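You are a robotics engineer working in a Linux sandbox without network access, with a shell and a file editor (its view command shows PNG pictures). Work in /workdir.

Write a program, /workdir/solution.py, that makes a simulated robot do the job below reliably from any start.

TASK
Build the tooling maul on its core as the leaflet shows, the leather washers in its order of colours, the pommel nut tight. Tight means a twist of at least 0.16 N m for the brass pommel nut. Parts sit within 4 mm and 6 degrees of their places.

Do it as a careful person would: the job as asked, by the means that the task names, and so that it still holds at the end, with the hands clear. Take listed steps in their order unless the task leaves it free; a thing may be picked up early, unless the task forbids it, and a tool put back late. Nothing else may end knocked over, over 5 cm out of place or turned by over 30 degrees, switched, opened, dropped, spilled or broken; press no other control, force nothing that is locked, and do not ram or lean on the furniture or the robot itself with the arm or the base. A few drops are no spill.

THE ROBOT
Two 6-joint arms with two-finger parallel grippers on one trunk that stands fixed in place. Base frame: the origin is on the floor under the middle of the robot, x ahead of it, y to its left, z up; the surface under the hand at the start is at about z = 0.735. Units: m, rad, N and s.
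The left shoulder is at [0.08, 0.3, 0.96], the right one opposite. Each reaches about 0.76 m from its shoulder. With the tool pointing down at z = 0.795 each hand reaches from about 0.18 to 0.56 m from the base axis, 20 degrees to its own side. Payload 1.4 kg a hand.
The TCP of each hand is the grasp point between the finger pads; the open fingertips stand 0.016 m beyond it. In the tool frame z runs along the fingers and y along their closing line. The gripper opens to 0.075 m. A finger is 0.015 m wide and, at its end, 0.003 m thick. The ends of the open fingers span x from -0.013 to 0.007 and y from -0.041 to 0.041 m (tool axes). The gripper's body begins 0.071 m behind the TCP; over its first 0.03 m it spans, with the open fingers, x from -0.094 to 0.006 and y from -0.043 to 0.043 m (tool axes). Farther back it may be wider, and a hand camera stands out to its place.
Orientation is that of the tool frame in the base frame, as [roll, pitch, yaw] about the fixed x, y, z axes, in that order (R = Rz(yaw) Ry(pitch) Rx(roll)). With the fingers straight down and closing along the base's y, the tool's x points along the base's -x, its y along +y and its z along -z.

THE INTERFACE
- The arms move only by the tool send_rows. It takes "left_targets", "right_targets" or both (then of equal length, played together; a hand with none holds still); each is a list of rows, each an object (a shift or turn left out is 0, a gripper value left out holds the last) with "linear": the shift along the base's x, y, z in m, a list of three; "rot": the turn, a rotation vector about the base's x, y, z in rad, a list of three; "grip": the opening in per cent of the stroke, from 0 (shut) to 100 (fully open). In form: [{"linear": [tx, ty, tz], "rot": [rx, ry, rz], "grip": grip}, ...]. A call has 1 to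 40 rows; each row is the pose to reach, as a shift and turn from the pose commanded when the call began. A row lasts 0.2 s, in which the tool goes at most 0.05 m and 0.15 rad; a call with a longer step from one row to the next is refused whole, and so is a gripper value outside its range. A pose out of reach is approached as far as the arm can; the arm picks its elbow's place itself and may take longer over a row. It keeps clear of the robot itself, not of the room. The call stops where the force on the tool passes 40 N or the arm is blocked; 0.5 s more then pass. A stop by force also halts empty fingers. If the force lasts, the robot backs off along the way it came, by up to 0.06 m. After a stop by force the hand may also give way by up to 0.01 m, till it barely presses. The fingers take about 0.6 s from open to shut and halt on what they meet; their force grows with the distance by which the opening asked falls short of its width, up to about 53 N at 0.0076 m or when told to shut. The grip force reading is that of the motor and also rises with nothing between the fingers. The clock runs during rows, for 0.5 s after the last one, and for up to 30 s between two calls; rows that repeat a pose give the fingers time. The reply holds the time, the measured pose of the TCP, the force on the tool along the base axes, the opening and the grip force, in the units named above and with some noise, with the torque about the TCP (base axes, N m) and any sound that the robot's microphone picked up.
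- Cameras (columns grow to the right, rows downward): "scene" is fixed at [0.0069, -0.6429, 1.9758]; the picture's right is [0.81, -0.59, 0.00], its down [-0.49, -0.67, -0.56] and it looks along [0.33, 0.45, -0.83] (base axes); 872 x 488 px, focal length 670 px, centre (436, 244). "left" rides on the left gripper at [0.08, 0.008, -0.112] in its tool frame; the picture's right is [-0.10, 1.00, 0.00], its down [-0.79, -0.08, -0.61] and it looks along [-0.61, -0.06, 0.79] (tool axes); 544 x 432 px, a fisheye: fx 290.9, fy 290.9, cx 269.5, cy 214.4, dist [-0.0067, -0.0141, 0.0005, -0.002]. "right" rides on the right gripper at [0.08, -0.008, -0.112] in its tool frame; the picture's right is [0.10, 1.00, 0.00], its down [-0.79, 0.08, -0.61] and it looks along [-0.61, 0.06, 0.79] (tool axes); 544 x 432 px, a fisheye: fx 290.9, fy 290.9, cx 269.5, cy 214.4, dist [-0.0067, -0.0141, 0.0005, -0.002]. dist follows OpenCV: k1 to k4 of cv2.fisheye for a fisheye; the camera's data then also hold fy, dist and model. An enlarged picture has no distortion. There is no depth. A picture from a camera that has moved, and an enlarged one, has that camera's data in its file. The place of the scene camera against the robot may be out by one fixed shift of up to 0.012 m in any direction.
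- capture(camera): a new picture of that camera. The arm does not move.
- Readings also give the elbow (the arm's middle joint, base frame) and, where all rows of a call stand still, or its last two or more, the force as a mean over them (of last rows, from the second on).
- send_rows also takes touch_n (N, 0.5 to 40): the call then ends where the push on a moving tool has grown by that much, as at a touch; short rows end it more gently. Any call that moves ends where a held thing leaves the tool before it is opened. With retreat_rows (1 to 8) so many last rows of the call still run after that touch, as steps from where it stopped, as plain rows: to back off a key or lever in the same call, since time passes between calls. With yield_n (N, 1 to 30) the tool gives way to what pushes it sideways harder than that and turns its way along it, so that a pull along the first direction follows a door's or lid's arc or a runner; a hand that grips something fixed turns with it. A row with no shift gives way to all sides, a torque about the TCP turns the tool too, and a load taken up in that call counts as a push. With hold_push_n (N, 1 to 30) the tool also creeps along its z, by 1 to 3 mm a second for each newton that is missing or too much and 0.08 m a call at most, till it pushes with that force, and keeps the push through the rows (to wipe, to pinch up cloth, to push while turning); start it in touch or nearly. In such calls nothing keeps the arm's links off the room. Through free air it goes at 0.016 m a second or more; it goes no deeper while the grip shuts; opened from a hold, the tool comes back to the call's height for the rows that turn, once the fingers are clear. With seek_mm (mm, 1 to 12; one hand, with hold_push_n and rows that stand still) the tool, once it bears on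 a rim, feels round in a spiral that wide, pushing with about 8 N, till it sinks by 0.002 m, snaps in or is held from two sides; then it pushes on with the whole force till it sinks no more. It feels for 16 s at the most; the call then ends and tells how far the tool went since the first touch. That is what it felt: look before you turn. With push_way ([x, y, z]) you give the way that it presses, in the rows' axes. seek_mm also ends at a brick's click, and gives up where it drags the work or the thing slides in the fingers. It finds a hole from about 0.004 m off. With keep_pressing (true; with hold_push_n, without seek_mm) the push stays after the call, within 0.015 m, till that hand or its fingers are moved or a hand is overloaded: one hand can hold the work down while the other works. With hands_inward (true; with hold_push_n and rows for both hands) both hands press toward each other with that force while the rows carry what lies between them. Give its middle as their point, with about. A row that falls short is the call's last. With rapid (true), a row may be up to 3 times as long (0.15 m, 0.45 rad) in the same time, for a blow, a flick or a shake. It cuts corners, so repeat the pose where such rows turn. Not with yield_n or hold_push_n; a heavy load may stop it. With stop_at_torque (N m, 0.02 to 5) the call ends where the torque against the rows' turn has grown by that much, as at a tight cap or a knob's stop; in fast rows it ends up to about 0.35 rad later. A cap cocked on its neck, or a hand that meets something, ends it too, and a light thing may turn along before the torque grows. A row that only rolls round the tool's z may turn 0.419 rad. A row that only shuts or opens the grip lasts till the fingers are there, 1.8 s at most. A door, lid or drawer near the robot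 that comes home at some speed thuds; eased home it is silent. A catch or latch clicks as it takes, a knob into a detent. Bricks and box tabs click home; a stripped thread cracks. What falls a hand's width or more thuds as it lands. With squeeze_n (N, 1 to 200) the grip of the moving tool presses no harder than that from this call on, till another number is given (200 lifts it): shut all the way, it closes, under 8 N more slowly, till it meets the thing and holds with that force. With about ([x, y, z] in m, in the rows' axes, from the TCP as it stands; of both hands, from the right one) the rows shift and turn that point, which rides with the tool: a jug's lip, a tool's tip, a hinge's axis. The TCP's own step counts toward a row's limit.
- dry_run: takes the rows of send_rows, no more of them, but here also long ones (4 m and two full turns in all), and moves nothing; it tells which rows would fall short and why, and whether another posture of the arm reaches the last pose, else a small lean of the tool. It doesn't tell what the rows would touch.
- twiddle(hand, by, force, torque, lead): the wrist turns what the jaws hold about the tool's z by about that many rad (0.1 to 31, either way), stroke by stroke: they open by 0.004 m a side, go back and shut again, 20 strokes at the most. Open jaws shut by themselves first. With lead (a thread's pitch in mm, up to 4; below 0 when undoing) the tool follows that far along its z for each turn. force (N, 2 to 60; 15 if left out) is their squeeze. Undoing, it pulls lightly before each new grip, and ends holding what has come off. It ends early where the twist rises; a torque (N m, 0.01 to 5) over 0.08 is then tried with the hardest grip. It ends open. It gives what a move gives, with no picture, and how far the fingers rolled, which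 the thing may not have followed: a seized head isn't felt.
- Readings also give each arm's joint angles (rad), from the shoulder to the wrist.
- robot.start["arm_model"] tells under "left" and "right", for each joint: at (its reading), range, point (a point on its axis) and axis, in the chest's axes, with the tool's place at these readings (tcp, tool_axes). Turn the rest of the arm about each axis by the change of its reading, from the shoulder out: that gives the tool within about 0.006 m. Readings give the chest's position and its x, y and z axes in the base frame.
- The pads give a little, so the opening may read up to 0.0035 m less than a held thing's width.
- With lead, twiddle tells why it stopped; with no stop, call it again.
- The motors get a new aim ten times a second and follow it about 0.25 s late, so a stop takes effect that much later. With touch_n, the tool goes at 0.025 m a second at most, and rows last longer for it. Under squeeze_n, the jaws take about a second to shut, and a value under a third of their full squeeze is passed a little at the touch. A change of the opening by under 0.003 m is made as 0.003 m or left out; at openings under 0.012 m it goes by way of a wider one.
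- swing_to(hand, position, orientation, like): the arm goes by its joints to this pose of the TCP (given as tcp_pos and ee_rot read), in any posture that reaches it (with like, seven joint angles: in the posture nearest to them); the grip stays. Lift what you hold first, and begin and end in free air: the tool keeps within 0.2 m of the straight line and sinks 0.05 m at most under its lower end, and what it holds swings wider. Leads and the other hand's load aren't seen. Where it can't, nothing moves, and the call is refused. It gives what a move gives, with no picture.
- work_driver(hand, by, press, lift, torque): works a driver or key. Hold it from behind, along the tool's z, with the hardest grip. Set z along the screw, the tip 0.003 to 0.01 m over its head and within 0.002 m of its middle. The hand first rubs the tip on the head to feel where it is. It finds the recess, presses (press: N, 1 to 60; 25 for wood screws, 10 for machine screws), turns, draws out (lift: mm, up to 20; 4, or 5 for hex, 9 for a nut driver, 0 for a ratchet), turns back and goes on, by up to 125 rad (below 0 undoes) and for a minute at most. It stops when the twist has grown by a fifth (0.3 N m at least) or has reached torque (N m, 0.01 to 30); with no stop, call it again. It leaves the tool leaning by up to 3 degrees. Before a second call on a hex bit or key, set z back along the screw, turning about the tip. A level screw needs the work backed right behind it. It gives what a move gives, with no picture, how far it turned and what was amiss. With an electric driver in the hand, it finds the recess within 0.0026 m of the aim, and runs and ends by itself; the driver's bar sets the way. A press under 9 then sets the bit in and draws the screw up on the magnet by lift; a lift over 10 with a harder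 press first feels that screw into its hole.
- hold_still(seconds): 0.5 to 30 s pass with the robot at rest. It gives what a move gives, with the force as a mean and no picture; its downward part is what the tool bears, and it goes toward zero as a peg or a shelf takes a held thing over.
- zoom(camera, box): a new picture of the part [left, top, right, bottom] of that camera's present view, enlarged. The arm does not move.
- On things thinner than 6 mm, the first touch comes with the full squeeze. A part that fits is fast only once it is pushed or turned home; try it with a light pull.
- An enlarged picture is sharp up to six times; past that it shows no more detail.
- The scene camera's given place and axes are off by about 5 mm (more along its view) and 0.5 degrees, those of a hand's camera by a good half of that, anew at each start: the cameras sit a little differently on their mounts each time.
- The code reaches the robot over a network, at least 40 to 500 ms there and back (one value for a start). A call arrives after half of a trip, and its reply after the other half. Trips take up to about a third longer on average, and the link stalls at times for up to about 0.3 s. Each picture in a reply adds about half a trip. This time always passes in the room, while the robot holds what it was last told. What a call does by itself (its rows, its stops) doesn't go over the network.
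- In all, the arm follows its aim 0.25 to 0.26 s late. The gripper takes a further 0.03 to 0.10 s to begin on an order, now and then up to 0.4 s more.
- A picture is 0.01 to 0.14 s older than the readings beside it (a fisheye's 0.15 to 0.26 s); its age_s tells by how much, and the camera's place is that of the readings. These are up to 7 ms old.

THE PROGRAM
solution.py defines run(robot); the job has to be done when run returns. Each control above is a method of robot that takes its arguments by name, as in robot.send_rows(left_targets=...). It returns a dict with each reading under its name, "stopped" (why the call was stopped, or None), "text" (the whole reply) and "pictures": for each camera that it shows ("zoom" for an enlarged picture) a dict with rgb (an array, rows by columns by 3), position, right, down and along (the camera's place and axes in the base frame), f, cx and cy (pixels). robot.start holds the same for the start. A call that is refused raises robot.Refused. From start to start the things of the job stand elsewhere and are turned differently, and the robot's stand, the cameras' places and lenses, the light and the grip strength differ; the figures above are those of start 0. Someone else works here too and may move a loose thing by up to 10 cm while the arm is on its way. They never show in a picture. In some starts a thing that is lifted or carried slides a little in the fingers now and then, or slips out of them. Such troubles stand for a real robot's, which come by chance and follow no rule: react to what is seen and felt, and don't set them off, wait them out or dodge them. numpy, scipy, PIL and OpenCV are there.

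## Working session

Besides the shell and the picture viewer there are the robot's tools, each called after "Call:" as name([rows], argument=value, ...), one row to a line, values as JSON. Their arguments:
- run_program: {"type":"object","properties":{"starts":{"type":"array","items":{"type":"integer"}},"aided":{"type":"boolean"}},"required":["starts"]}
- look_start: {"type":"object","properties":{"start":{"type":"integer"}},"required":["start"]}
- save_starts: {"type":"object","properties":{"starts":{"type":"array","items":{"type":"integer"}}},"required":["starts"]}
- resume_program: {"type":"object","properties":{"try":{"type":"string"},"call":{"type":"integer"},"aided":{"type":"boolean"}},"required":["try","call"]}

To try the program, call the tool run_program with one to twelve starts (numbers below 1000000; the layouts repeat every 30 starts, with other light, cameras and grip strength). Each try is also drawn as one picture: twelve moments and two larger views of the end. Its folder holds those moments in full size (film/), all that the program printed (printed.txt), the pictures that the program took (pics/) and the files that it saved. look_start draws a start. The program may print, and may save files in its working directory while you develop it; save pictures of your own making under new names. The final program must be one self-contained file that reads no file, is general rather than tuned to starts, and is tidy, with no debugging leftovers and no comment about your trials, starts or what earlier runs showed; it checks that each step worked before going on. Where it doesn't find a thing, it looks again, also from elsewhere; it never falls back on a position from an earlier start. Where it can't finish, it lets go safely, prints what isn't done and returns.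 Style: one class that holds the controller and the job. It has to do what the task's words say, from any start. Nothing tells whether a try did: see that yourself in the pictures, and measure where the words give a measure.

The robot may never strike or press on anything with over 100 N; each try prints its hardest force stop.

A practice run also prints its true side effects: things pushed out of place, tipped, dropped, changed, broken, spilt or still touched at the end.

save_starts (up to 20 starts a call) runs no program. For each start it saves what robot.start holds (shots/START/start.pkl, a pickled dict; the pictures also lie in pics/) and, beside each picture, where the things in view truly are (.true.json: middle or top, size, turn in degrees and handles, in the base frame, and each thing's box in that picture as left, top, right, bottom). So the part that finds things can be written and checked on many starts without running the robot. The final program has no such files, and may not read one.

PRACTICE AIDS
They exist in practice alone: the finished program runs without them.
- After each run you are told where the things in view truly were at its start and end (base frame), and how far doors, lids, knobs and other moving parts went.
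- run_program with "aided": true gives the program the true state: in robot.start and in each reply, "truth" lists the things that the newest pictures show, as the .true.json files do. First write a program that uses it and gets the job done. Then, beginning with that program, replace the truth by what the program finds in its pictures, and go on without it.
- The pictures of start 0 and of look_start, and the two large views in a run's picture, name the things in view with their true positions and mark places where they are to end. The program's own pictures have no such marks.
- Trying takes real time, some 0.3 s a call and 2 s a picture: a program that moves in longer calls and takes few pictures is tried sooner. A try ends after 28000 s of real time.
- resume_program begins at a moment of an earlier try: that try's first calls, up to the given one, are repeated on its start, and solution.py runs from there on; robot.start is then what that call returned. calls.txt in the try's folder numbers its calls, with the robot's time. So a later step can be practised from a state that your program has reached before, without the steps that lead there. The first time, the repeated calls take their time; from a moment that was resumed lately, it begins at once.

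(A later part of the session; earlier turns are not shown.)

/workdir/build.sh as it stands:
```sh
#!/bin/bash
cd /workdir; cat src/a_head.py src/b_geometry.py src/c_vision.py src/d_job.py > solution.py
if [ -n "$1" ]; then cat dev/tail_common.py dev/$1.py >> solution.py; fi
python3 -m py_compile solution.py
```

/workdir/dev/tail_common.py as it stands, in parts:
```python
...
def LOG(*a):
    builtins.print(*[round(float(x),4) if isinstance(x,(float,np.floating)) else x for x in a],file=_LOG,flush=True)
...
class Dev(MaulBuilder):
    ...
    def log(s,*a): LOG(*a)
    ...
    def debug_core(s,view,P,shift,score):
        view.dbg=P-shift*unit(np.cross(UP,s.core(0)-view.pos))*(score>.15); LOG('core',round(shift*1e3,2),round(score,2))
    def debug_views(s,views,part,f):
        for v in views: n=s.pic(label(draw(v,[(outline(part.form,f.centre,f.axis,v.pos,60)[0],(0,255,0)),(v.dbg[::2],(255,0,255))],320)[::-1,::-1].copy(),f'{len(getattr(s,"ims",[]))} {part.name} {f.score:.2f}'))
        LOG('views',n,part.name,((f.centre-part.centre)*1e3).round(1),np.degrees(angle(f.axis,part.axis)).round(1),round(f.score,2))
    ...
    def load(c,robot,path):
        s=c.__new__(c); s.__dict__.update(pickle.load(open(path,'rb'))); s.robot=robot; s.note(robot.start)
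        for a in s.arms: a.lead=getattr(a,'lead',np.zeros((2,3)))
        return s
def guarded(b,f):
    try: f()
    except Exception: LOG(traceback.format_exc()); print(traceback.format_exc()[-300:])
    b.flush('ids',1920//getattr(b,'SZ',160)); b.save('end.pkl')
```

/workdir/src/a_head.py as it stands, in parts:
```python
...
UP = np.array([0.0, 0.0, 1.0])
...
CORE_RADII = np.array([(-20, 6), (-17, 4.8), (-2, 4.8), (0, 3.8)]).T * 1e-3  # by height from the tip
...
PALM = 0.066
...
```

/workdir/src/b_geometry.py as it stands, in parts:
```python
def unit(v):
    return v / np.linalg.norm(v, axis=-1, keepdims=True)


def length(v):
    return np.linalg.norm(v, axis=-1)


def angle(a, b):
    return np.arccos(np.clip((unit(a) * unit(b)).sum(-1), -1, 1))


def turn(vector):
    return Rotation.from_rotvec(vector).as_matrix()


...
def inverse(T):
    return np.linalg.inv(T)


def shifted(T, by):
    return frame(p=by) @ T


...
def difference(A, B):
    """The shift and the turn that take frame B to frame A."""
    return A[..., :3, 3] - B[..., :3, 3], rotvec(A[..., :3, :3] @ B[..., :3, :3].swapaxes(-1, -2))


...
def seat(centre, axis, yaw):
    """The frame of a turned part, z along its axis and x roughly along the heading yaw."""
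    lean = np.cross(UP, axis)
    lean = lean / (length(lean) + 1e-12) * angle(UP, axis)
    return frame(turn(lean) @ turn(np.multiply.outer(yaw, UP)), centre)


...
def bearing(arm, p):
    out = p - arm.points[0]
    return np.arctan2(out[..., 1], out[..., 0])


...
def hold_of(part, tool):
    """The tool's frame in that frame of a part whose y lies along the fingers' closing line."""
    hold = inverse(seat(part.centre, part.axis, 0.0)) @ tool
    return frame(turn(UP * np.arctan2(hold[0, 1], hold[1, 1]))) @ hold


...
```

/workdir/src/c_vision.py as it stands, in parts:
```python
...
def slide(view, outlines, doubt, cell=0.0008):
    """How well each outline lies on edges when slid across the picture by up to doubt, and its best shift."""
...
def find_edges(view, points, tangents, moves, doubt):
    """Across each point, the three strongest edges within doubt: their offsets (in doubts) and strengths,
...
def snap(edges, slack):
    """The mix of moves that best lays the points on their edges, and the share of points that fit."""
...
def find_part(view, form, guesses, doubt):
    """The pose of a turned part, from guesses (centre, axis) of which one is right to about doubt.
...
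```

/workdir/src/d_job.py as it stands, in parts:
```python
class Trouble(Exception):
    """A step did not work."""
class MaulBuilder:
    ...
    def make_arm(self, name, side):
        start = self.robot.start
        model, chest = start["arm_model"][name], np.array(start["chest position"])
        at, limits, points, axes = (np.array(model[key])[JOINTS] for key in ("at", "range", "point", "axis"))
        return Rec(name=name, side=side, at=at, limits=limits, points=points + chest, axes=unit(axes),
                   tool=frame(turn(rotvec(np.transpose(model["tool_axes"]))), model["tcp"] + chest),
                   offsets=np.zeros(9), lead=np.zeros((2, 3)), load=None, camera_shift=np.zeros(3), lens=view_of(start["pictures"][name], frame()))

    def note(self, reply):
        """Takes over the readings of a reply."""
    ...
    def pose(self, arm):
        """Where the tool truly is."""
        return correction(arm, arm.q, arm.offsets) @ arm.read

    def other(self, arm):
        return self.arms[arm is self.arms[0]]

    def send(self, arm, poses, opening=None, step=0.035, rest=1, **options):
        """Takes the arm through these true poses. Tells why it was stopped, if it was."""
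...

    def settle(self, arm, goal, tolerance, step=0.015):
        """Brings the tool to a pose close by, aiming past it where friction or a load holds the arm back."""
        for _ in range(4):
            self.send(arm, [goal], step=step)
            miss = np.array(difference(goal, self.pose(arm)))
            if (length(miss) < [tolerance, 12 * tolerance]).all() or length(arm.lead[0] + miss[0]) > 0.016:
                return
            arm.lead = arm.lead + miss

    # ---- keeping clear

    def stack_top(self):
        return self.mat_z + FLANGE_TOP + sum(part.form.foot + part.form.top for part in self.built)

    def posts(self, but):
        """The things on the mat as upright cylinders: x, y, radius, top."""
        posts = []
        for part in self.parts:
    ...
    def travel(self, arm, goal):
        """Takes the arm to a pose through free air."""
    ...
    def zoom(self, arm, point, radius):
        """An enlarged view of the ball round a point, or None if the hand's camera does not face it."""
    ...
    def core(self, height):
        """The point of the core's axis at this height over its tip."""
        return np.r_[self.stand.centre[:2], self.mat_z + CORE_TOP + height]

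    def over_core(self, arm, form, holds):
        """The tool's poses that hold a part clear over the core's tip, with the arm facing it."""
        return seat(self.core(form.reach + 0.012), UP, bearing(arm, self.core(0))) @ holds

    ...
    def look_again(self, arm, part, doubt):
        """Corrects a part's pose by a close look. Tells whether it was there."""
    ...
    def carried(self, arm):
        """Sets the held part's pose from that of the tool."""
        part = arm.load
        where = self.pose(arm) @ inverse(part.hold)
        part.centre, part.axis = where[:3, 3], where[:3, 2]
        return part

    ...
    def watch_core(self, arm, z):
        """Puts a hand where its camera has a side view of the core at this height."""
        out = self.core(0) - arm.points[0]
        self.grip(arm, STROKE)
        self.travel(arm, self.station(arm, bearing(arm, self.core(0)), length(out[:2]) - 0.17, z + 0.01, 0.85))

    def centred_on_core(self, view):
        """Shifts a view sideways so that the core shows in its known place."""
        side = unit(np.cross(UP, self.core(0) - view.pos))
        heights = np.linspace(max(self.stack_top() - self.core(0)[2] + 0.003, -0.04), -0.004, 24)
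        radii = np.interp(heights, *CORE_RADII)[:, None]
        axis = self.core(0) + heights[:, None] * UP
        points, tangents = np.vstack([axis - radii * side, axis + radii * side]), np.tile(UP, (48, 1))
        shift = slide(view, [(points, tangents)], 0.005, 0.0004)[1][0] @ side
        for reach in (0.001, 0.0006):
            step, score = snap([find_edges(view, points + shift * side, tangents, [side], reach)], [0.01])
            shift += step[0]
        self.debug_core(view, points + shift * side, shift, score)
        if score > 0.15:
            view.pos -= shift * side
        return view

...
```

View /workdir/runs/015_start6/ids.jpg

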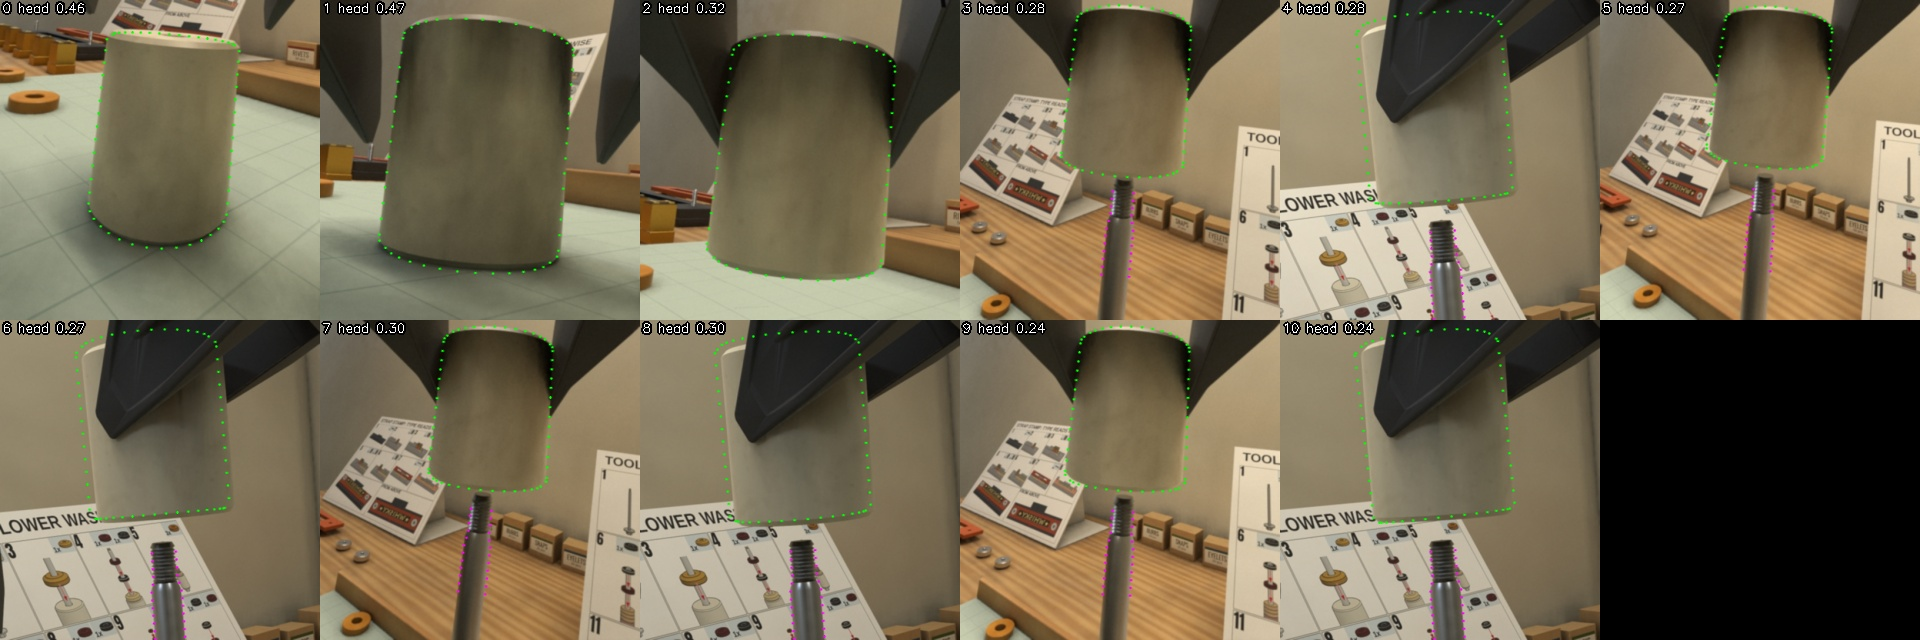

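```bash
cd /workdir && cat > dev/t_step.py <<'EOF'
def run(robot):
    b=Dev.load(robot,'/workdir/runs/015_start6/end.pkl'); b.SZ=320; b.VERB=False
    def job():
        arm=b.arms[1]
        def show(tag):
            d=difference(arm.read,arm.command); LOG(tag,(arm.read[:3,3]*1e3).round(1),'err',(d[0]*1e3).round(1),np.degrees(d[1]).round(1),'F',arm.force,arm.q)
        def raw(shift,n=1,rest=1):
            rows=[{'linear':(np.array(shift)*1e-3*min(i+1,n)/n).tolist()} for i in range(n+rest)]
            b.note(robot.send_rows(right_targets=rows)); arm.command=shifted(arm.command,np.array(shift)*1e-3)
        show('start')
        raw([0,0,15],3); show('up')
        for i in range(3): b.note(robot.hold_still(seconds=0.5)); show('still')
        for i in range(4): raw([0,0,0]); show('zero')
        for i in range(8): raw([0.5,0,0]); show('x+.5')
        for i in range(3): b.note(robot.hold_still(seconds=0.5)); show('still')
        for i in range(8): raw([-0.5,0,0],4,2); show('x-.5 slow')
        for i in range(6): raw([0,1,0],4,2); show('y+1 slow')
        for i in range(6): raw([0,0,-1],4,2); show('z-1 slow')
    guarded(b,job)
EOF
./build.sh t_step; tail -2 runs/015_start6/calls.txt
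```

```text
265 122.5 s zoom
266 122.7 s zoom
```

Call:
resume_program(try="015_start6", call=266)

```text
start 6: the program ran to its end; ended at 180 s after 39 calls; force stops 0; side effects: maul head is still touched; picture: runs/016_start6/film.png
truly, at the start (base frame, m): cream maul head middle [0.476, 0.082, 0.777], turned -59.0 degrees; brass guard middle [0.624, -0.181, 0.75], turned 149.0 degrees; black leather washer middle [0.351, -0.134, 0.748], turned -22.0 degrees; burgundy leather washer middle [0.573, -0.381, 0.748], turned 137.0 degrees; tan leather washer middle [0.489, 0.32, 0.748], turned 23.0 degrees; tan leather washer middle [0.548, -0.242, 0.748], turned 158.0 degrees; tan leather washer middle [0.478, -0.123, 0.748], turned -13.0 degrees; burgundy leather washer middle [0.34, -0.289, 0.748], turned -103.0 degrees; black leather washer middle [0.582, -0.086, 0.748], turned 132.0 degrees; tan leather washer middle [0.578, -0.028, 0.748], turned 66.0 degrees; tan leather washer middle [0.48, 0.225, 0.748], turned 163.0 degrees; black leather washer middle [0.363, -0.228, 0.748], turned -142.0 degrees; burgundy leather washer middle [0.637, -0.303, 0.748], turned 179.0 degrees; tan leather washer middle [0.647, 0.232, 0.748], turned 178.0 degrees; tan leather washer middle [0.518, -0.319, 0.748], turned 60.0 degrees; tan leather washer middle [0.353, 0.168, 0.748], turned -48.0 degrees
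truly, at the end (base frame, m): cream maul head middle [0.497, -0.037, 1.039], turned -71.0 degrees; brass guard middle [0.624, -0.181, 0.75], turned 150.0 degrees; black leather washer middle [0.351, -0.134, 0.748], turned -22.0 degrees; burgundy leather washer middle [0.573, -0.381, 0.748], turned 137.0 degrees; tan leather washer middle [0.489, 0.32, 0.748], turned 23.0 degrees; tan leather washer middle [0.548, -0.242, 0.748], turned 158.0 degrees; tan leather washer middle [0.478, -0.123, 0.748], turned -12.0 degrees; burgundy leather washer middle [0.34, -0.289, 0.748], turned -103.0 degrees; black leather washer middle [0.582, -0.086, 0.748], turned 132.0 degrees; tan leather washer middle [0.578, -0.028, 0.748], turned 67.0 degrees; tan leather washer middle [0.48, 0.225, 0.748], turned 163.0 degrees; black leather washer middle [0.363, -0.228, 0.748], turned -142.0 degrees; burgundy leather washer middle [0.637, -0.303, 0.748], turned 179.0 degrees; tan leather washer middle [0.647, 0.232, 0.748], turned 178.0 degrees; tan leather washer middle [0.518, -0.319, 0.748], turned 60.0 degrees; tan leather washer middle [0.353, 0.168, 0.748], turned -48.0 degrees
```

```bash
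cd /workdir && cut -c1-200 runs/016_start6/log.txt
```

```text
start [ 501.8  -47.1 1039.9] err [-3.2 -2.8 -5.6] [-1.   1.2 -0.1] F [-4.2 -1.1 -2.3] [ 0.529  0.178  1.745  0.134  1.567 -0.112]
up [ 503.1  -46.  1054. ] err [-1.9 -1.7 -6.5] [-0.9  0.9 -0.1] F [-1.2 -0.4 -3.3] [ 0.529  0.178  1.695  0.183  1.567 -0.112]
still [ 503.1  -46.  1054.1] err [-1.9 -1.7 -6.4] [-0.9  0.9 -0.1] F [-1.1 -0.3 -3.8] [ 0.529  0.178  1.695  0.183  1.567 -0.112]
still [ 503.2  -46.  1054.2] err [-1.8 -1.7 -6.3] [-0.9  0.9 -0.1] F [-0.5 -0.1 -2.7] [ 0.529  0.176  1.693  0.183  1.567 -0.112]
still [ 503.2  -46.  1054.4] err [-1.8 -1.7 -6.1] [-0.9  0.9 -0.1] F [ 0.  -0.2 -3.1] [ 0.529  0.176  1.693  0.183  1.567 -0.112]
zero [ 503.2  -45.9 1054.5] err [-1.8 -1.6 -6. ] [-0.9  0.9 -0.1] F [ 0.5  0.2 -2.3] [ 0.529  0.176  1.693  0.183  1.567 -0.112]
zero [ 503.2  -45.9 1054.5] err [-1.8 -1.6 -6. ] [-0.9  0.9 -0.1] F [-0.9  0.4 -2.6] [ 0.529  0.176  1.693  0.183  1.567 -0.112]
zero [ 503.5  -45.9 1055. ] err [-1.5 -1.6 -5.5] [-0.9  0.9 -0.1] F [-1.3  0.  -1.9] [ 0.529  0.176  1.693  0.183  1.567 -0.112]
zero [ 503.5  -45.9 1055.1] err [-1.5 -1.6 -5.4] [-0.9  0.9 -0.1] F [-0.8  0.4 -1.9] [ 0.529  0.176  1.693  0.183  1.567 -0.112]
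x+.5 [ 503.8  -45.9 1055.7] err [-1.7 -1.6 -4.8] [-0.9  0.9 -0.1] F [-3.  -0.6 -3.3] [ 0.529  0.178  1.689  0.185  1.567 -0.112]
x+.5 [ 503.8  -45.9 1055.8] err [-2.2 -1.6 -4.7] [-0.9  0.9 -0.1] F [-2.  -0.6 -3.1] [ 0.529  0.178  1.689  0.185  1.567 -0.112]
x+.5 [ 504.   -45.8 1056.2] err [-2.5 -1.5 -4.3] [-0.9  0.9 -0.1] F [-3.2 -1.4 -3.5] [ 0.529  0.178  1.688  0.185  1.567 -0.112]
x+.5 [ 505.   -46.2 1056.9] err [-2.  -1.9 -3.6] [-0.8  0.8 -0.1] F [-2.9 -2.2 -2.8] [ 0.527  0.18   1.682  0.187  1.566 -0.112]
x+.5 [ 505.2  -46.1 1056.7] err [-2.3 -1.8 -3.8] [-0.8  0.8 -0.1] F [-4.  -1.7 -3.1] [ 0.527  0.182  1.682  0.187  1.566 -0.112]
x+.5 [ 506.1  -46.2 1056.5] err [-1.9 -1.9 -4. ] [-0.8  0.8 -0.2] F [-4.2 -2.5 -3.3] [ 0.524  0.185  1.679  0.187  1.564 -0.112]
x+.5 [ 506.2  -46.2 1056.6] err [-2.3 -1.9 -3.9] [-0.8  0.8 -0.2] F [-4.1 -2.9 -3.1] [ 0.524  0.185  1.679  0.187  1.564 -0.112]
x+.5 [ 507.3  -46.6 1056.4] err [-1.7 -2.3 -4.1] [-0.7  0.8 -0.2] F [-4.1 -1.7 -3.6] [ 0.522  0.187  1.677  0.187  1.562 -0.112]
still [ 507.3  -46.6 1056.5] err [-1.7 -2.3 -4. ] [-0.7  0.8 -0.2] F [-3.7 -2.3 -3.3] [ 0.522  0.187  1.676  0.187  1.562 -0.112]
still [ 507.4  -46.6 1056.5] err [-1.6 -2.3 -4. ] [-0.7  0.8 -0.2] F [-2.8 -2.2 -2.6] [ 0.522  0.187  1.676  0.187  1.562 -0.112]
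still [ 507.4  -46.6 1056.6] err [-1.6 -2.3 -3.9] [-0.7  0.8 -0.2] F [-3.6 -1.5 -2.4] [ 0.522  0.187  1.676  0.187  1.562 -0.112]
x-.5 slow [ 506.8  -45.6 1056.8] err [-1.7 -1.3 -3.7] [-0.7  0.8 -0.1] F [-1.5 -1.4 -1.3] [ 0.524  0.187  1.676  0.187  1.562 -0.112]
x-.5 slow [ 506.8  -45.6 1056.7] err [-1.2 -1.3 -3.8] [-0.7  0.8 -0.2] F [-1.7 -0.2 -1.5] [ 0.524  0.187  1.676  0.187  1.562 -0.112]
x-.5 slow [ 506.6  -45.9 1056.4] err [-0.9 -1.6 -4.1] [-0.7  0.8 -0.2] F [ 2.8  1.5 -0.8] [ 0.524  0.187  1.677  0.187  1.562 -0.112]
x-.5 slow [ 506.3  -45.7 1056.5] err [-0.7 -1.4 -4. ] [-0.7  0.8 -0.2] F [ 1.9  1.7 -1.7] [ 0.524  0.187  1.677  0.187  1.562 -0.112]
x-.5 slow [ 505.9  -45.5 1055.3] err [-0.6 -1.2 -5.2] [-0.8  1.  -0.1] F [3.3 1.9 0.1] [ 0.525  0.185  1.681  0.187  1.564 -0.112]
x-.5 slow [ 505.8  -45.5 1055.3] err [-0.2 -1.2 -5.2] [-0.8  1.  -0.1] F [ 3.2  1.  -0.4] [ 0.525  0.185  1.681  0.187  1.564 -0.112]
x-.5 slow [ 504.2  -46.6 1054. ] err [-1.3 -2.3 -6.5] [-0.9  1.1 -0. ] F [ 4.4  1.9 -0.9] [ 0.525  0.182  1.688  0.187  1.564 -0.112]
x-.5 slow [ 503.7  -45.4 1054.3] err [-1.3 -1.1 -6.2] [-0.9  1.1 -0. ] F [ 1.1 -0.4 -2.5] [ 0.527  0.182  1.688  0.187  1.564 -0.11 ]
y+1 slow [ 503.2  -44.4 1054.5] err [-1.8 -1.1 -6. ] [-0.9  1.1  0.1] F [ 3.2  1.4 -1.1] [ 0.531  0.182  1.688  0.187  1.564 -0.11 ]
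y+1 slow [ 503.1  -43.9 1055.2] err [-1.9 -1.6 -5.3] [-0.8  1.   0.2] F [-0.6 -1.6 -3.1] [ 0.531  0.182  1.684  0.188  1.564 -0.11 ]
y+1 slow [ 503.   -42.9 1055.7] err [-2.  -1.6 -4.8] [-0.8  1.   0.3] F [-0.5 -2.1 -3. ] [ 0.532  0.182  1.682  0.188  1.564 -0.11 ]
y+1 slow [ 502.3  -41.9 1055.6] err [-2.7 -1.6 -4.9] [-0.8  1.   0.3] F [-0.8 -0.5 -2.6] [ 0.536  0.182  1.682  0.188  1.566 -0.108]
y+1 slow [ 502.6  -40.5 1055.8] err [-2.4 -1.2 -4.7] [-0.7  0.9  0.3] F [-4.2 -2.3 -3.4] [ 0.539  0.185  1.681  0.188  1.567 -0.106]
y+1 slow [ 502.6  -39.9 1056.5] err [-2.4 -1.6 -4. ] [-0.7  0.9  0.4] F [-3.2 -3.2 -3.2] [ 0.539  0.185  1.677  0.188  1.569 -0.106]
z-1 slow [ 502.6  -39.8 1055.3] err [-2.4 -1.5 -4.2] [-0.8  1.   0.3] F [1.2 1.5 0.6] [ 0.541  0.187  1.677  0.188  1.569 -0.106]
z-1 slow [ 502.2  -39.6 1054.1] err [-2.8 -1.3 -4.4] [-0.8  1.1  0.4] F [ 1.7  1.1 -0.3] [ 0.541  0.187  1.681  0.188  1.569 -0.106]
z-1 slow [ 501.8  -39.4 1052.6] err [-3.2 -1.1 -4.9] [-0.9  1.3  0.4] F [ 0.6 -0.4 -0.2] [ 0.543  0.187  1.684  0.188  1.571 -0.106]
z-1 slow [ 501.8  -39.9 1051.6] err [-3.2 -1.6 -4.9] [-0.9  1.3  0.3] F [0.  0.9 0.7] [ 0.541  0.188  1.688  0.183  1.571 -0.106]
z-1 slow [ 501.5  -40.2 1049.1] err [-3.5 -1.9 -6.4] [-1.   1.4  0.4] F [-1.8 -1.6 -2.1] [ 0.541  0.188  1.695  0.178  1.571 -0.106]
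z-1 slow [ 501.6  -40.  1048.8] err [-3.4 -1.7 -5.7] [-1.   1.4  0.4] F [-1.7 -1.7 -1.7] [ 0.541  0.188  1.695  0.178  1.571 -0.106]
```

```bash
cd /workdir && python3 - <<'EOF'
p='src/d_job.py'; s=open(p).read()
old=s[s.index("    def settle("):s.index("    # ---- keeping clear")]
s=s.replace(old,'''    def settle(self, arm, goal, tolerance, step=0.015):
        """Brings the tool to a pose close by, aiming past it where friction or a load holds the arm back."""
        for _ in range(5):
            self.send(arm, [goal], step=step)
            miss = np.array(difference(goal, self.pose(arm)))
            off = length(miss * [[1, 1, 0.7], [1, 1, 0.5]]) > [tolerance, 0.012]
            if not off.any() or length(arm.lead[0] + miss[0]) > 0.016:
                return
            arm.lead = arm.lead + 0.7 * miss * off[:, None]

''')
old=s[s.index("    def centred_on_core("):]
s=s.replace(old,'''    def core_in(self, view, side):
        """How far to the side of its known place the core shows in a view."""
        heights = np.linspace(max(self.stack_top() - self.core(0)[2] + 0.003, -0.04), -0.004, 24)
        radii = np.interp(heights, *CORE_RADII)[:, None]
        axis = self.core(0) + heights[:, None] * UP
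        points, tangents = np.vstack([axis - radii * side, axis + radii * side]), np.tile(UP, (48, 1))
        shift = slide(view, [(points, tangents)], 0.006, 0.0004)[1][0] @ side
        for reach in (0.001, 0.0006):
            step, score = snap([find_edges(view, points + shift * side, tangents, [side], reach)], [0.01])
            shift += step[0]
        self.debug_core(view, points + shift * side, shift, score)
        return shift

    def sight_over_core(self, arm):
        """Measures with the cameras of both hands how far the held part's foot is beside the core, and its lean."""
        part = self.carried(arm)
        low, high = self.core(-0.03), part.centre + part.form.top * UP
        radius = max(length(high - low) / 2, part.form.radius) + 0.008
        sides, answers = [], []
        for hand in (arm, self.other(arm)):
            view = self.zoom(hand, (low + high) / 2, radius)
            side = unit(np.cross(UP, self.core(0) - view.pos))
            fit = find_part(view, part.form, [(part.centre, part.axis)], 0.006)
            foot = fit.centre - part.form.foot * fit.axis - self.core(0)
            sides.append(side[:2])
            answers.append([foot @ side - self.core_in(view, side), fit.axis @ side])
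            self.debug_views([view], part, fit)
            if hand is arm:
                part.centre, part.axis = fit.centre, fit.axis
                part.hold = hold_of(part, view.tool)
        return np.c_[np.linalg.solve(sides, answers).T, [0, 0]]

    def line_up(self, arm, yaw):
        """Brings the held part upright over the core's tip."""
        part = arm.load
        for _ in range(5):
            foot = self.core(0.008) + arm.core_shift
            self.settle(arm, seat(foot + part.form.foot * UP, UP, yaw) @ part.hold, 0.001)
            miss, lean = self.sight_over_core(arm)
            arm.core_shift = (part.centre - part.form.foot * part.axis - miss - self.core(0)) * [1, 1, 0]
            self.log("line up", miss * 1e3, np.degrees(lean), np.degrees(part.axis[:2]), arm.core_shift * 1e3, arm.lead[0] * 1e3)
            if length(miss) < 0.0013 and angle(part.axis, UP) < 0.035:
                return
        raise Trouble(f"could not line the {part.name} up with the core")

    def thread(self, arm):
        part = arm.load
        yaw = bearing(arm, self.core(0))
        self.travel(arm, self.over_core(arm, part.form, part.hold))
        self.watch_core(self.other(arm), self.core(0)[2])
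        self.line_up(arm, yaw)

        def at(z):
            return seat(np.r_[self.core(0)[:2], z] + arm.core_shift, UP, yaw) @ part.hold

        tip = self.core(0)[2]
        self.send(arm, [at(tip + part.form.foot - 0.009)], step=0.005)
        self.log("entered", (self.carried(arm).centre - self.core(part.form.foot)) * 1e3)
        self.log(self.sight_over_core(arm) * 1e3)
        seat_z = self.stack_top() + part.form.foot
        back, ahead = part.hold[:3, :3].T @ UP, inverse(part.hold)[:3, 3]
        headroom = (ahead[2] + PALM - 0.008) / -back[2]
        lowest = seat_z + 0.001 if (ahead + headroom * back)[0] < -0.115 else max(seat_z + 0.001, tip - headroom)
        self.log("lowest", lowest, seat_z, headroom)
        self.send(arm, [at(lowest)], step=0.01, touch_n=12)
        self.log("lowered", (self.carried(arm).centre - np.r_[self.core(0)[:2], lowest]) * 1e3)
        arm.load, arm.lead = None, np.zeros((2, 3))
        self.send(arm, [self.pose(arm)], 2 * part.form.radius + 0.016)
        part.centre, part.axis = np.r_[self.core(0)[:2], seat_z], UP
        self.built.append(part)
        away = shifted(self.pose(arm), turn(UP * yaw) @ [-0.07, 0, 0.015])
        self.send(arm, [away], step=0.02)
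        self.look_again(arm, part, 0.004)
''')
s=s.replace("lead=np.zeros((2, 3)), load=None,","lead=np.zeros((2, 3)), core_shift=np.zeros(3), load=None,")
open(p,'w').write(s)
p='dev/tail_common.py'; s=open(p).read()
s=s.replace("a.lead=getattr(a,'lead',np.zeros((2,3)))","a.lead=getattr(a,'lead',np.zeros((2,3))); a.core_shift=getattr(a,'core_shift',np.zeros(3))")
s=s.replace("view.dbg=P-shift*unit(np.cross(UP,s.core(0)-view.pos))*(score>.15)","view.dbg=P")
open(p,'w').write(s)
EOF
./build.sh t_pick
```

```text
(no output)
```

Call:
resume_program(try="012_start6", call=230)

```text
start 6: the program ran to its end; ended at 275 s after 151 calls; force stops 1, the hardest at 40 N; side effects: none; picture: runs/017_start6/film.png
truly, at the start (base frame, m): cream maul head middle [0.476, 0.082, 0.777], turned -59.0 degrees; brass guard middle [0.624, -0.181, 0.75], turned 149.0 degrees; black leather washer middle [0.351, -0.134, 0.748], turned -22.0 degrees; burgundy leather washer middle [0.573, -0.381, 0.748], turned 137.0 degrees; tan leather washer middle [0.489, 0.32, 0.748], turned 23.0 degrees; tan leather washer middle [0.548, -0.242, 0.748], turned 158.0 degrees; tan leather washer middle [0.478, -0.123, 0.748], turned -13.0 degrees; burgundy leather washer middle [0.34, -0.289, 0.748], turned -103.0 degrees; black leather washer middle [0.582, -0.086, 0.748], turned 132.0 degrees; tan leather washer middle [0.578, -0.028, 0.748], turned 66.0 degrees; tan leather washer middle [0.48, 0.225, 0.748], turned 163.0 degrees; black leather washer middle [0.363, -0.228, 0.748], turned -142.0 degrees; burgundy leather washer middle [0.637, -0.303, 0.748], turned 179.0 degrees; tan leather washer middle [0.647, 0.232, 0.748], turned 178.0 degrees; tan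 leather washer middle [0.518, -0.319, 0.748], turned 60.0 degrees; tan leather washer middle [0.353, 0.168, 0.748], turned -48.0 degrees
truly, at the end (base frame, m): cream maul head middle [0.5, -0.043, 0.801], turned -80.0 degrees; brass guard middle [0.5, -0.043, 0.84], turned 171.0 degrees; black leather washer middle [0.5, -0.043, 0.85], turned -23.0 degrees; burgundy leather washer middle [0.573, -0.381, 0.748], turned 137.0 degrees; tan leather washer middle [0.489, 0.32, 0.748], turned 23.0 degrees; tan leather washer middle [0.548, -0.242, 0.748], turned 158.0 degrees; tan leather washer middle [0.478, -0.123, 0.748], turned -12.0 degrees; burgundy leather washer middle [0.5, -0.043, 0.858], turned -78.0 degrees; black leather washer middle [0.582, -0.086, 0.748], turned 132.0 degrees; tan leather washer middle [0.578, -0.028, 0.748], turned 67.0 degrees; tan leather washer middle [0.48, 0.225, 0.748], turned 163.0 degrees; black leather washer middle [0.363, -0.228, 0.748], turned -142.0 degrees; burgundy leather washer middle [0.637, -0.303, 0.748], turned 179.0 degrees; tan leather washer middle [0.647, 0.232, 0.748], turned 178.0 degrees; tan leather washer middle [0.518, -0.319, 0.748], turned 60.0 degrees; tan leather washer middle [0.353, 0.168, 0.748], turned -48.0 degrees
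```

```bash
cd /workdir && cut -c1-170 runs/017_start6/log.txt | sed 's/  */ /g' | tail -n +8 | head -120
```

```text
again 1 head [0.4772 0.0843 0.7817] d [-0.5 1. 1. ] 1.1 tilt 2.4 0.44
hold error [-0.6212 -1.9261 -1.7547] [-0.021 1.4325 -0.0003]
 send 238 r [0.4736 0.0798 0.7929] err [ 0.2 -0.4 0.2] [-0.2 -0.1 -0.1] F [-0.5 0.3 -0.2] M [0.04, -0.01, -0.01] w 0.0536 t 93.2 
 send 239 r [0.4709 0.078 0.8301] err [-2.4 -2.6 -7.1] [-0.8 0.9 0.2] F [-0.7 0.4 -3.8] M [0.02, -0.06, 0.04] w 0.0536 t 94.6 
 send 240 r [0.4723 0.0793 0.8346] err [-2.9 -2.5 -8. ] [-1. 1.1 0.3] F [ 2.5 2.6 -3.5] M [0.01, 0.04, 0.01] w 0.0536 t 95.6 
again 2 head [0.4774 0.0839 0.8239] d [ 1.8 -1.1 0. ] 1.6 tilt 0.5 0.5
hold error [-1.4732 0.2267 -2.6381] [ 0.2186 -0.0954 -0.0002]
 send 242 r [ 0.4919 -0.0457 1.0564] err [-3.9 -1.3 -3.4] [-0.6 1.2 -0. ] F [2.5 2.2 0.8] M [-0.05, 0.05, 0.01] w 0.0536 t 101.2 
 send 243 l [0.3344 0.3544 0.9295] err [-0.1 -1.1 -0.5] [0.1 0.1 0.2] F [-2.6 -1. -0.9] M [-0.01, 0.01, 0.0] w 0.0745 t 102.4 
 send 244 l [0.364 0.0609 1.0001] err [-2. -0.4 -1. ] [ 0.1 0.4 -0. ] F [ 1.8 -0.3 1.3] M [-0.01, 0.01, -0.01] w 0.0745 t 106.0 
 send 245 r [ 0.4919 -0.046 1.0435] err [-3.9 -1.6 -3.6] [-0.7 1.2 -0.1] F [0.7 0.6 0.1] M [-0.02, 0.01, 0.0] w 0.0536 t 107.1 
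 send 246 r [ 0.493 -0.0461 1.042 ] err [-4.4 -1.5 -4.2] [-0.7 1.2 -0.2] F [-1.7 0.4 -0.8] M [-0.03, 0.07, -0.03] w 0.0536 t 108.1 
 send 247 r [ 0.4937 -0.0469 1.0409] err [-4.5 -2.1 -5.5] [-0.7 1.3 -0.2] F [-2.3 -0.7 -1.5] M [-0.03, 0.02, -0.03] w 0.0536 t 109.1 
 send 248 r [ 0.4942 -0.0469 1.0417] err [-4.2 -2.3 -5.6] [-0.7 1.2 -0.3] F [-3.9 -1.9 -1.7] M [0.0, 0.03, -0.01] w 0.0536 t 110.2 
core -2.4 0.42
views 3 head [-0.8 0.3 -0.3] 2.4 0.41
core -0.28 0.35
views 4 head [-2.7 -2. -1.8] 5.1 0.45
line up [-6.7912 -0.5944 0. ] [2.5478 0.3672 0. ] [-0.6875 -1.841 ] [6.3723 1.444 0. ] [4.2468 1.9195 5.1025]
 send 251 r [ 0.5028 -0.0439 1.0441] err [-3.3 -1. -3.1] [-0.2 0.7 0.1] F [-3.9 -1.1 -2.9] M [0.03, -0.05, -0.02] w 0.0536 t 111.7 
 send 252 r [ 0.5027 -0.044 1.044 ] err [-2.6 -0.5 -1.8] [-0.2 0.7 0.1] F [-2.2 -0.1 -1.1] M [0.01, -0.02, -0.04] w 0.0536 t 112.7 
 send 253 r [ 0.5008 -0.0453 1.0394] err [-4. -1.2 -5.1] [-0.5 1.2 0.1] F [-0.5 -0.6 -1.6] M [0.04, -0.02, 0.04] w 0.0536 t 113.7 
 send 254 r [ 0.5024 -0.0448 1.0425] err [-3.1 -0.9 -3.9] [-0.3 0.9 -0. ] F [-4. -1.9 -3. ] M [0.04, 0.07, -0.01] w 0.0536 t 114.8 
core -1.67 0.28
views 5 head [ 0.1 0.1 -0.7] 0.1 0.49
core -0.04 0.34
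views 6 head [-2.8 -1.9 -1.4] 3.7 0.56
line up [ 1.1179 -0.3105 0. ] [3.3774 1.8814 0. ] [ 0.2832 -0.3595] [5.8017 2.1432 0. ] [3.6266 1.079 4.2838]
 send 257 r [ 0.5008 -0.045 1.0254] err [-4.3 -2. -4.2] [-0.5 1.2 0.1] F [-0.4 1.1 1.6] M [-0.01, 0.04, 0.03] w 0.0536 t 116.8 
entered [ 5.1201 1.1725 -8.8991]
core -1.37 0.22
views 7 head [ 0.2 -0.1 -0.9] 0.2 0.45
core -0.13 0.33
views 8 head [-2.7 -2.3 -0.9] 3.9 0.51
[[-0.8478 -1.2638 0. ]
 [68.8113 38.0263 0. ]]
lowest 0.8632 0.8008 0.1279
 send 260 r [ 0.502 -0.0431 0.876 ] err [-3.1 -0.2 -1.6] [-0.2 0.8 0.2] F [-1.3 0.8 1.7] M [0.02, 0.05, 0.0] w 0.0536 t 124.2 
lowered [6.2731 3.1008 2.7081]
 send 261 r [ 0.5013 -0.0432 0.8755] err [-0.7 -0.1 -0.5] [-0. 0.1 0.1] F [-0.1 0.4 0.8] M [0.05, -0.06, 0.02] w 0.0714 t 125.2 
 send 262 r [ 0.44 -0.0789 0.8891] err [-0.9 -0.3 -1.4] [-0.1 0.2 -0. ] F [ 4.4 1.7 -0.6] M [-0.04, 0.03, 0.07] w 0.0714 t 126.9 
again 9 head [ 0.5013 -0.0417 0.8047] d [1.2 1.5 3.9] 0.7 tilt 0.7 0.66
cpu 1.3813
pick guard [ 0.6258 -0.1803 0.7495] right [ 0. 45.] 0.0157 True
 send 264 l [0.3355 0.3561 0.9297] err [ 1. 0.6 -0.3] [-0.1 -0.2 0.2] F [ 1. -1.1 -0.2] M [0.02, -0.05, 0.06] w 0.0745 t 131.2 
 send 265 r [ 0.4407 -0.0794 0.8903] err [-0.2 -0.7 -0.2] [-0.1 0.2 -0.1] F [-0.8 -0.8 -1.1] M [0.0, -0.02, -0.04] w 0.0619 t 132.3 
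 send 266 r [ 0.6171 -0.1827 0.804 ] err [-1.3 -0.6 0.2] [-0. 0.5 -0.1] F [-4.9 -0.8 1.7] M [-0.02, 0.0, -0.02] w 0.0619 t 136.8 
again 10 guard [ 0.6265 -0.1819 0.7522] d [ 0.8 -1.6 2.8] 0.2 tilt 0.4 0.66
 send 268 r [ 0.6201 -0.1841 0.764 ] err [ 0.9 -0.6 2.4] [-0. -0.5 -0.1] F [-1.3 1. 3.1] M [-0.11, 0.0, -0.04] w 0.0619 t 138.4 
 send 269 r [ 0.6203 -0.1837 0.7637] err [ 1.6 -0.6 3.7] [ 0. -0.7 0. ] F [-0.5 0.3 3.1] M [-0.06, 0.06, -0.06] w 0.0619 t 139.4 
 send 270 r [ 0.6217 -0.1829 0.7632] err [3.8 0.1 4.8] [ 0.1 -1.2 -0. ] F [ 0.5 -0.5 3.6] M [-0.06, 0.04, 0.0] w 0.0619 t 140.5 
 send 271 r [ 0.6215 -0.1829 0.7633] err [5.4 0.4 6. ] [ 0.1 -1.8 -0.1] F [-2.6 -1.6 3.1] M [-0.01, 0.0, 0.0] w 0.0619 t 141.5 
 send 272 r [ 0.6219 -0.1831 0.7633] err [7.3 0.6 7.1] [ 0.1 -2.3 -0. ] F [2.6 0.5 3.3] M [-0.07, 0.0, -0.01] w 0.0619 t 142.6 
again 11 guard [ 0.6252 -0.1812 0.7522] d [-1.3 0.7 -0.1] 0.1 tilt 0.4 0.61
hold error [ 4.359 -1.1402 1.2087] [-0.0717 -0.7188 0.0004]
 send 274 r [ 0.6216 -0.1831 0.7631] err [7. 0.5 6.9] [ 0.1 -2. -0.1] F [-0.9 -0.6 4.6] M [0.0, 0.02, -0.03] w 0.0458 t 144.2 
 send 275 r [ 0.6119 -0.1849 0.7964] err [-3.1 -1.3 -4.9] [-0.5 0.6 -0.1] F [ 0.7 -0.5 -3.3] M [0.01, -0.03, 0.0] w 0.0458 t 145.9 
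 send 276 r [ 0.6165 -0.1841 0.8028] err [-5.4 -1.7 -6.6] [-0.5 1.4 0. ] F [ 2.1 0.4 -4.2] M [-0.02, -0.02, 0.01] w 0.0458 t 146.9 
 send 277 r [ 0.6204 -0.1838 0.8064] err [-5. -2. -6.8] [-0.4 1.4 0. ] F [ 5. 1.9 -2.3] M [-0.04, 0.05, 0.01] w 0.0458 t 147.9 
again 12 guard [ 0.6242 -0.1827 0.7946] d [ 1.1 -0.6 -1.1] 0.3 tilt 0.4 0.55
hold error [3.8726 0.062 1.4168] [ 0.0426 -0.3615 -0.0001]
 send 279 r [ 0.4962 -0.0444 1.0372] err [-4.7 -0.8 -6.3] [-0.7 1.3 0.2] F [4.5 2.9 2. ] M [0.03, 0.04, 0.04] w 0.0458 t 151.7 
 send 280 l [0.3355 0.3559 0.9299] err [ 1. 0.5 -0.2] [-0.1 -0.2 0.2] F [ 0.3 -0.1 0. ] M [0.04, -0.04, 0.04] w 0.0745 t 152.5 
 send 281 l [0.3641 0.0614 1.0009] err [-1.9 -0. -0.2] [0.1 0.4 0. ] F [-2.4 1.9 -1.3] M [0.04, 0.02, 0.0] w 0.0745 t 156.1 
 send 282 r [ 0.5024 -0.0428 1.0186] err [-4.3 -1.4 -2.4] [-0.6 1. 0. ] F [0.6 1. 0.4] M [0.01, 0.06, 0.0] w 0.0458 t 157.4 
 send 283 r [ 0.5025 -0.0426 1.0154] err [-4.4 -1.2 -3.8] [-0.7 1.1 0. ] F [1.4 1.4 0.4] M [0.0, 0.08, -0.01] w 0.0458 t 158.4 
core -2.19 0.42
views 13 guard [ 0.2 0. -0.7] 0.1 0.48
core 1.08 0.31
views 14 guard [-0.1 -1.4 -1. ] 1.2 0.35
line up [2.1064 2.4712 0. ] [0.3039 0.0904 0. ] [0.2728 0.0683] [ 3.5832 -0.1397 0. ] [4.1256 1.4038 3.239 ]
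 send 286 r [ 0.5011 -0.0457 1.0132] err [-3.5 -2. -6. ] [-0.8 1.3 -0.1] F [4.4 3.3 0.7] M [-0.02, 0.08, -0.02] w 0.0458 t 159.9 
 send 287 r [ 0.5012 -0.0443 1.0146] err [-2.8 -0.9 -6.4] [-0.7 1.1 0.1] F [ 0.8 0.9 -3.5] M [-0.02, -0.02, 0.02] w 0.0458 t 160.9 
 send 288 r [ 0.5017 -0.0454 1.0166] err [-1.8 -1.4 -5.5] [-0.6 1. -0.1] F [ 0.2 0.3 -2.7] M [-0.03, -0.03, -0.07] w 0.0458 t 162.0 
 send 289 r [ 0.5014 -0.0456 1.0169] err [-1.3 -1.8 -4.7] [-0.6 1. -0.1] F [ 4.2 2.2 -0.9] M [-0.03, -0.01, 0.0] w 0.0458 t 163.0 
 send 290 r [ 0.4992 -0.0456 1.0153] err [-2.9 -2.1 -5.7] [-0.7 1.3 0. ] F [-3.6 -1.7 -4.3] M [0.01, 0.02, 0.03] w 0.0458 t 164.1 
core -0.98 0.24
views 15 guard [ 0.1 -0. -0.7] 0.1 0.48
core 1.15 0.29
views 16 guard [ 0.6 -2.2 -1.1] 1.1 0.38
line up [-0.5812 -1.5125 0. ] [0.4787 0.1806 0. ] [0.4644 0.1703] [2.8478 0.8329 0. ] [2.4311 1.9587 5.5077]
 send 293 r [ 0.5 -0.0438 1.0186] err [-2.1 -1.6 -2.8] [-0.5 0.8 0.1] F [1.9 0.8 0.6] M [0.0, 0.02, 0.02] w 0.0458 t 165.5 
 send 294 r [ 0.4989 -0.0448 1.0152] err [-3.1 -2.3 -4.4] [-0.7 1.2 0.1] F [-0.1 -1.6 -1. ] M [-0.06, 0.04, 0.02] w 0.0458 t 166.6 
 send 295 r [ 0.4989 -0.0446 1.0153] err [-3.6 -2.6 -4.8] [-0.7 1.2 0.1] F [-2.4 -1.5 -3.9] M [-0.03, 0.01, 0.01] w 0.0458 t 167.6 
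 send 296 r [ 0.5009 -0.0434 1.0175] err [-2.3 -1.7 -3.2] [-0.5 0.9 0.1] F [-4.7 -3.3 -3.5] M [-0.06, 0.0, 0.01] w 0.0458 t 168.6 
 send 297 r [ 0.4992 -0.0438 1.0146] err [-3.1 -1.6 -5. ] [-0.7 1.2 0.1] F [3.8 2.4 0.1] M [0.0, 0.01, 0.01] w 0.0458 t 169.7 
core 0.2 0.4
views 17 guard [ 0.2 -0.1 -0.7] 0.1 0.48
core 1.04 0.28
views 18 guard [ 0.5 -2.6 -1.1] 1.2 0.38
line up [ 0.2089 -0.7728 0. ] [0.4783 0.2019 0. ] [0.4031 0.149 ] [2.1551 1.7632 0. ] [2.97 1.754 4.6169]
 send 300 r [ 0.4988 -0.0438 0.9998] err [-3.2 -2.3 -3.8] [-0.7 1.3 0.2] F [2.9 1.1 0.3] M [-0.04, 0.04, 0.03] w 0.0458 t 171.8 
entered [ 1.9137 1.1301 -8.234 ]
core 0.62 0.22
views 19 guard [-0.2 -0.2 -0.5] 0.1 0.5
core 1.02 0.26
views 20 guard [ 1.4 -3.1 -1.3] 0.4 0.36
[[ 0.0454 -0.9557 0. ]
 [ 5.9422 1.0218 0. ]]
lowest 0.8943 0.8398 0.0969
 send 303 r [ 0.4987 -0.0434 0.9074] err [-3.4 -2. -2.3] [-0.5 1.1 0.1] F [ 0.2 -0.1 0.3] M [-0.04, 0.04, 0.01] w 0.0458 t 176.8 
lowered [1.7039 1.5444 2.3102]
 send 304 r [ 0.4989 -0.0434 0.9076] err [ 0.1 -0.1 0.2] [-0. -0. -0.] F [0.9 1.2 0.6] M [-0.01, -0.03, -0.02] w 0.064 t 177.9 
 send 305 r [ 0.4383 -0.0789 0.9211] err [-0.1 -0.2 -1.4] [-0.1 0.3 0.1] F [ 3.3 1.7 -0.7] M [-0.04, 0.02, 0.05] w 0.064 t 179.5 
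again 21 guard [ 0.5007 -0.0411 0.8426] d [0.6 2.1 2.8] 0.5 tilt 0.5 0.54
cpu 2.3634
pick black [ 0.3515 -0.1341 0.7477] right [ 0. 45.] 0.016 True
 send 307 l [0.3369 0.3551 0.9306] err [ 2.4 -0.3 0.6] [ 0.2 -0.3 -0. ] F [1.5 0.2 0.3] M [0.03, -0.04, 0.0] w 0.0745 t 184.8 
 send 308 r [ 0.4384 -0.0782 0.9221] err [ 0. 0.4 -0.5] [-0.1 0.1 0.1] F [-0.9 -0.7 -0.8] M [0.01, -0.02, 0.01] w 0.0476 t 186.0 
 send 309 r [ 0.3459 -0.1375 0.8039] err [ 0.7 0.3 -0.2] [-0.1 0.3 -0.1] F [0.8 2.1 0.4] M [-0.03, 0.01, -0.02] w 0.0476 t 188.2 
again 22 black [ 0.3514 -0.1338 0.7501] d [-0.1 0.2 2.4] 0.6 tilt 0.5 0.58
 send 311 r [ 0.3481 -0.1363 0.764 ] err [3.1 1.4 2.5] [ 0.3 -0.7 -0.1] F [-0.6 -0.5 4.7] M [-0.03, 0.03, -0.02] w 0.0476 t 189.9 
 send 312 r [ 0.3489 -0.1358 0.7642] err [6.2 2.7 4.5] [ 0.6 -1.4 -0.2] F [-0.6 0.3 -0.4] M [0.01, -0.12, -0.02] w 0.0476 t 190.9 
 send 313 r [ 0.3483 -0.1362 0.7641] err [8.4 3.6 6.2] [ 1. -2.1 0. ] F [0.6 0.8 0. ] M [-0.02, -0.05, -0.07] w 0.0476 t 192.0 
 send 314 r [ 0.3475 -0.135 0.7639] err [10. 5.8 7.9] [ 1.3 -2.8 0.3] F [-0.5 -0.5 2.1] M [0.05, -0.07, 0.05] w 0.0476 t 193.0 
 send 315 r [ 0.3471 -0.1356 0.7637] err [11.4 7.2 9.4] [ 1.5 -3.3 0.6] F [-0.6 -0.7 5.2] M [0.01, -0.02, 0.03] w 0.0476 t 194.1 
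again 23 black [ 0.3487 -0.1338 0.7502] d [-2.7 0.1 0.1] 0.4 tilt 0.5 0.73
hold error [ 5.3771 -0.6871 1.1744] [-0.1138 -1.2178 0.0012]
 send 317 r [ 0.3477 -0.1361 0.7636] err [12. 6.6 9.3] [ 1.6 -3.4 0.2] F [0.8 0.5 4.5] M [-0.03, 0.0, -0.01] w 0.0322 t 196.1 
 send 318 r [ 0.3383 -0.1408 0.8012] err [-0.3 0.4 -0.2] [-0.2 -0. 0.2] F [ 0.7 -0.2 -2.4] M [0.04, -0.04, 0.05] w 0.0322 t 197.7 
```

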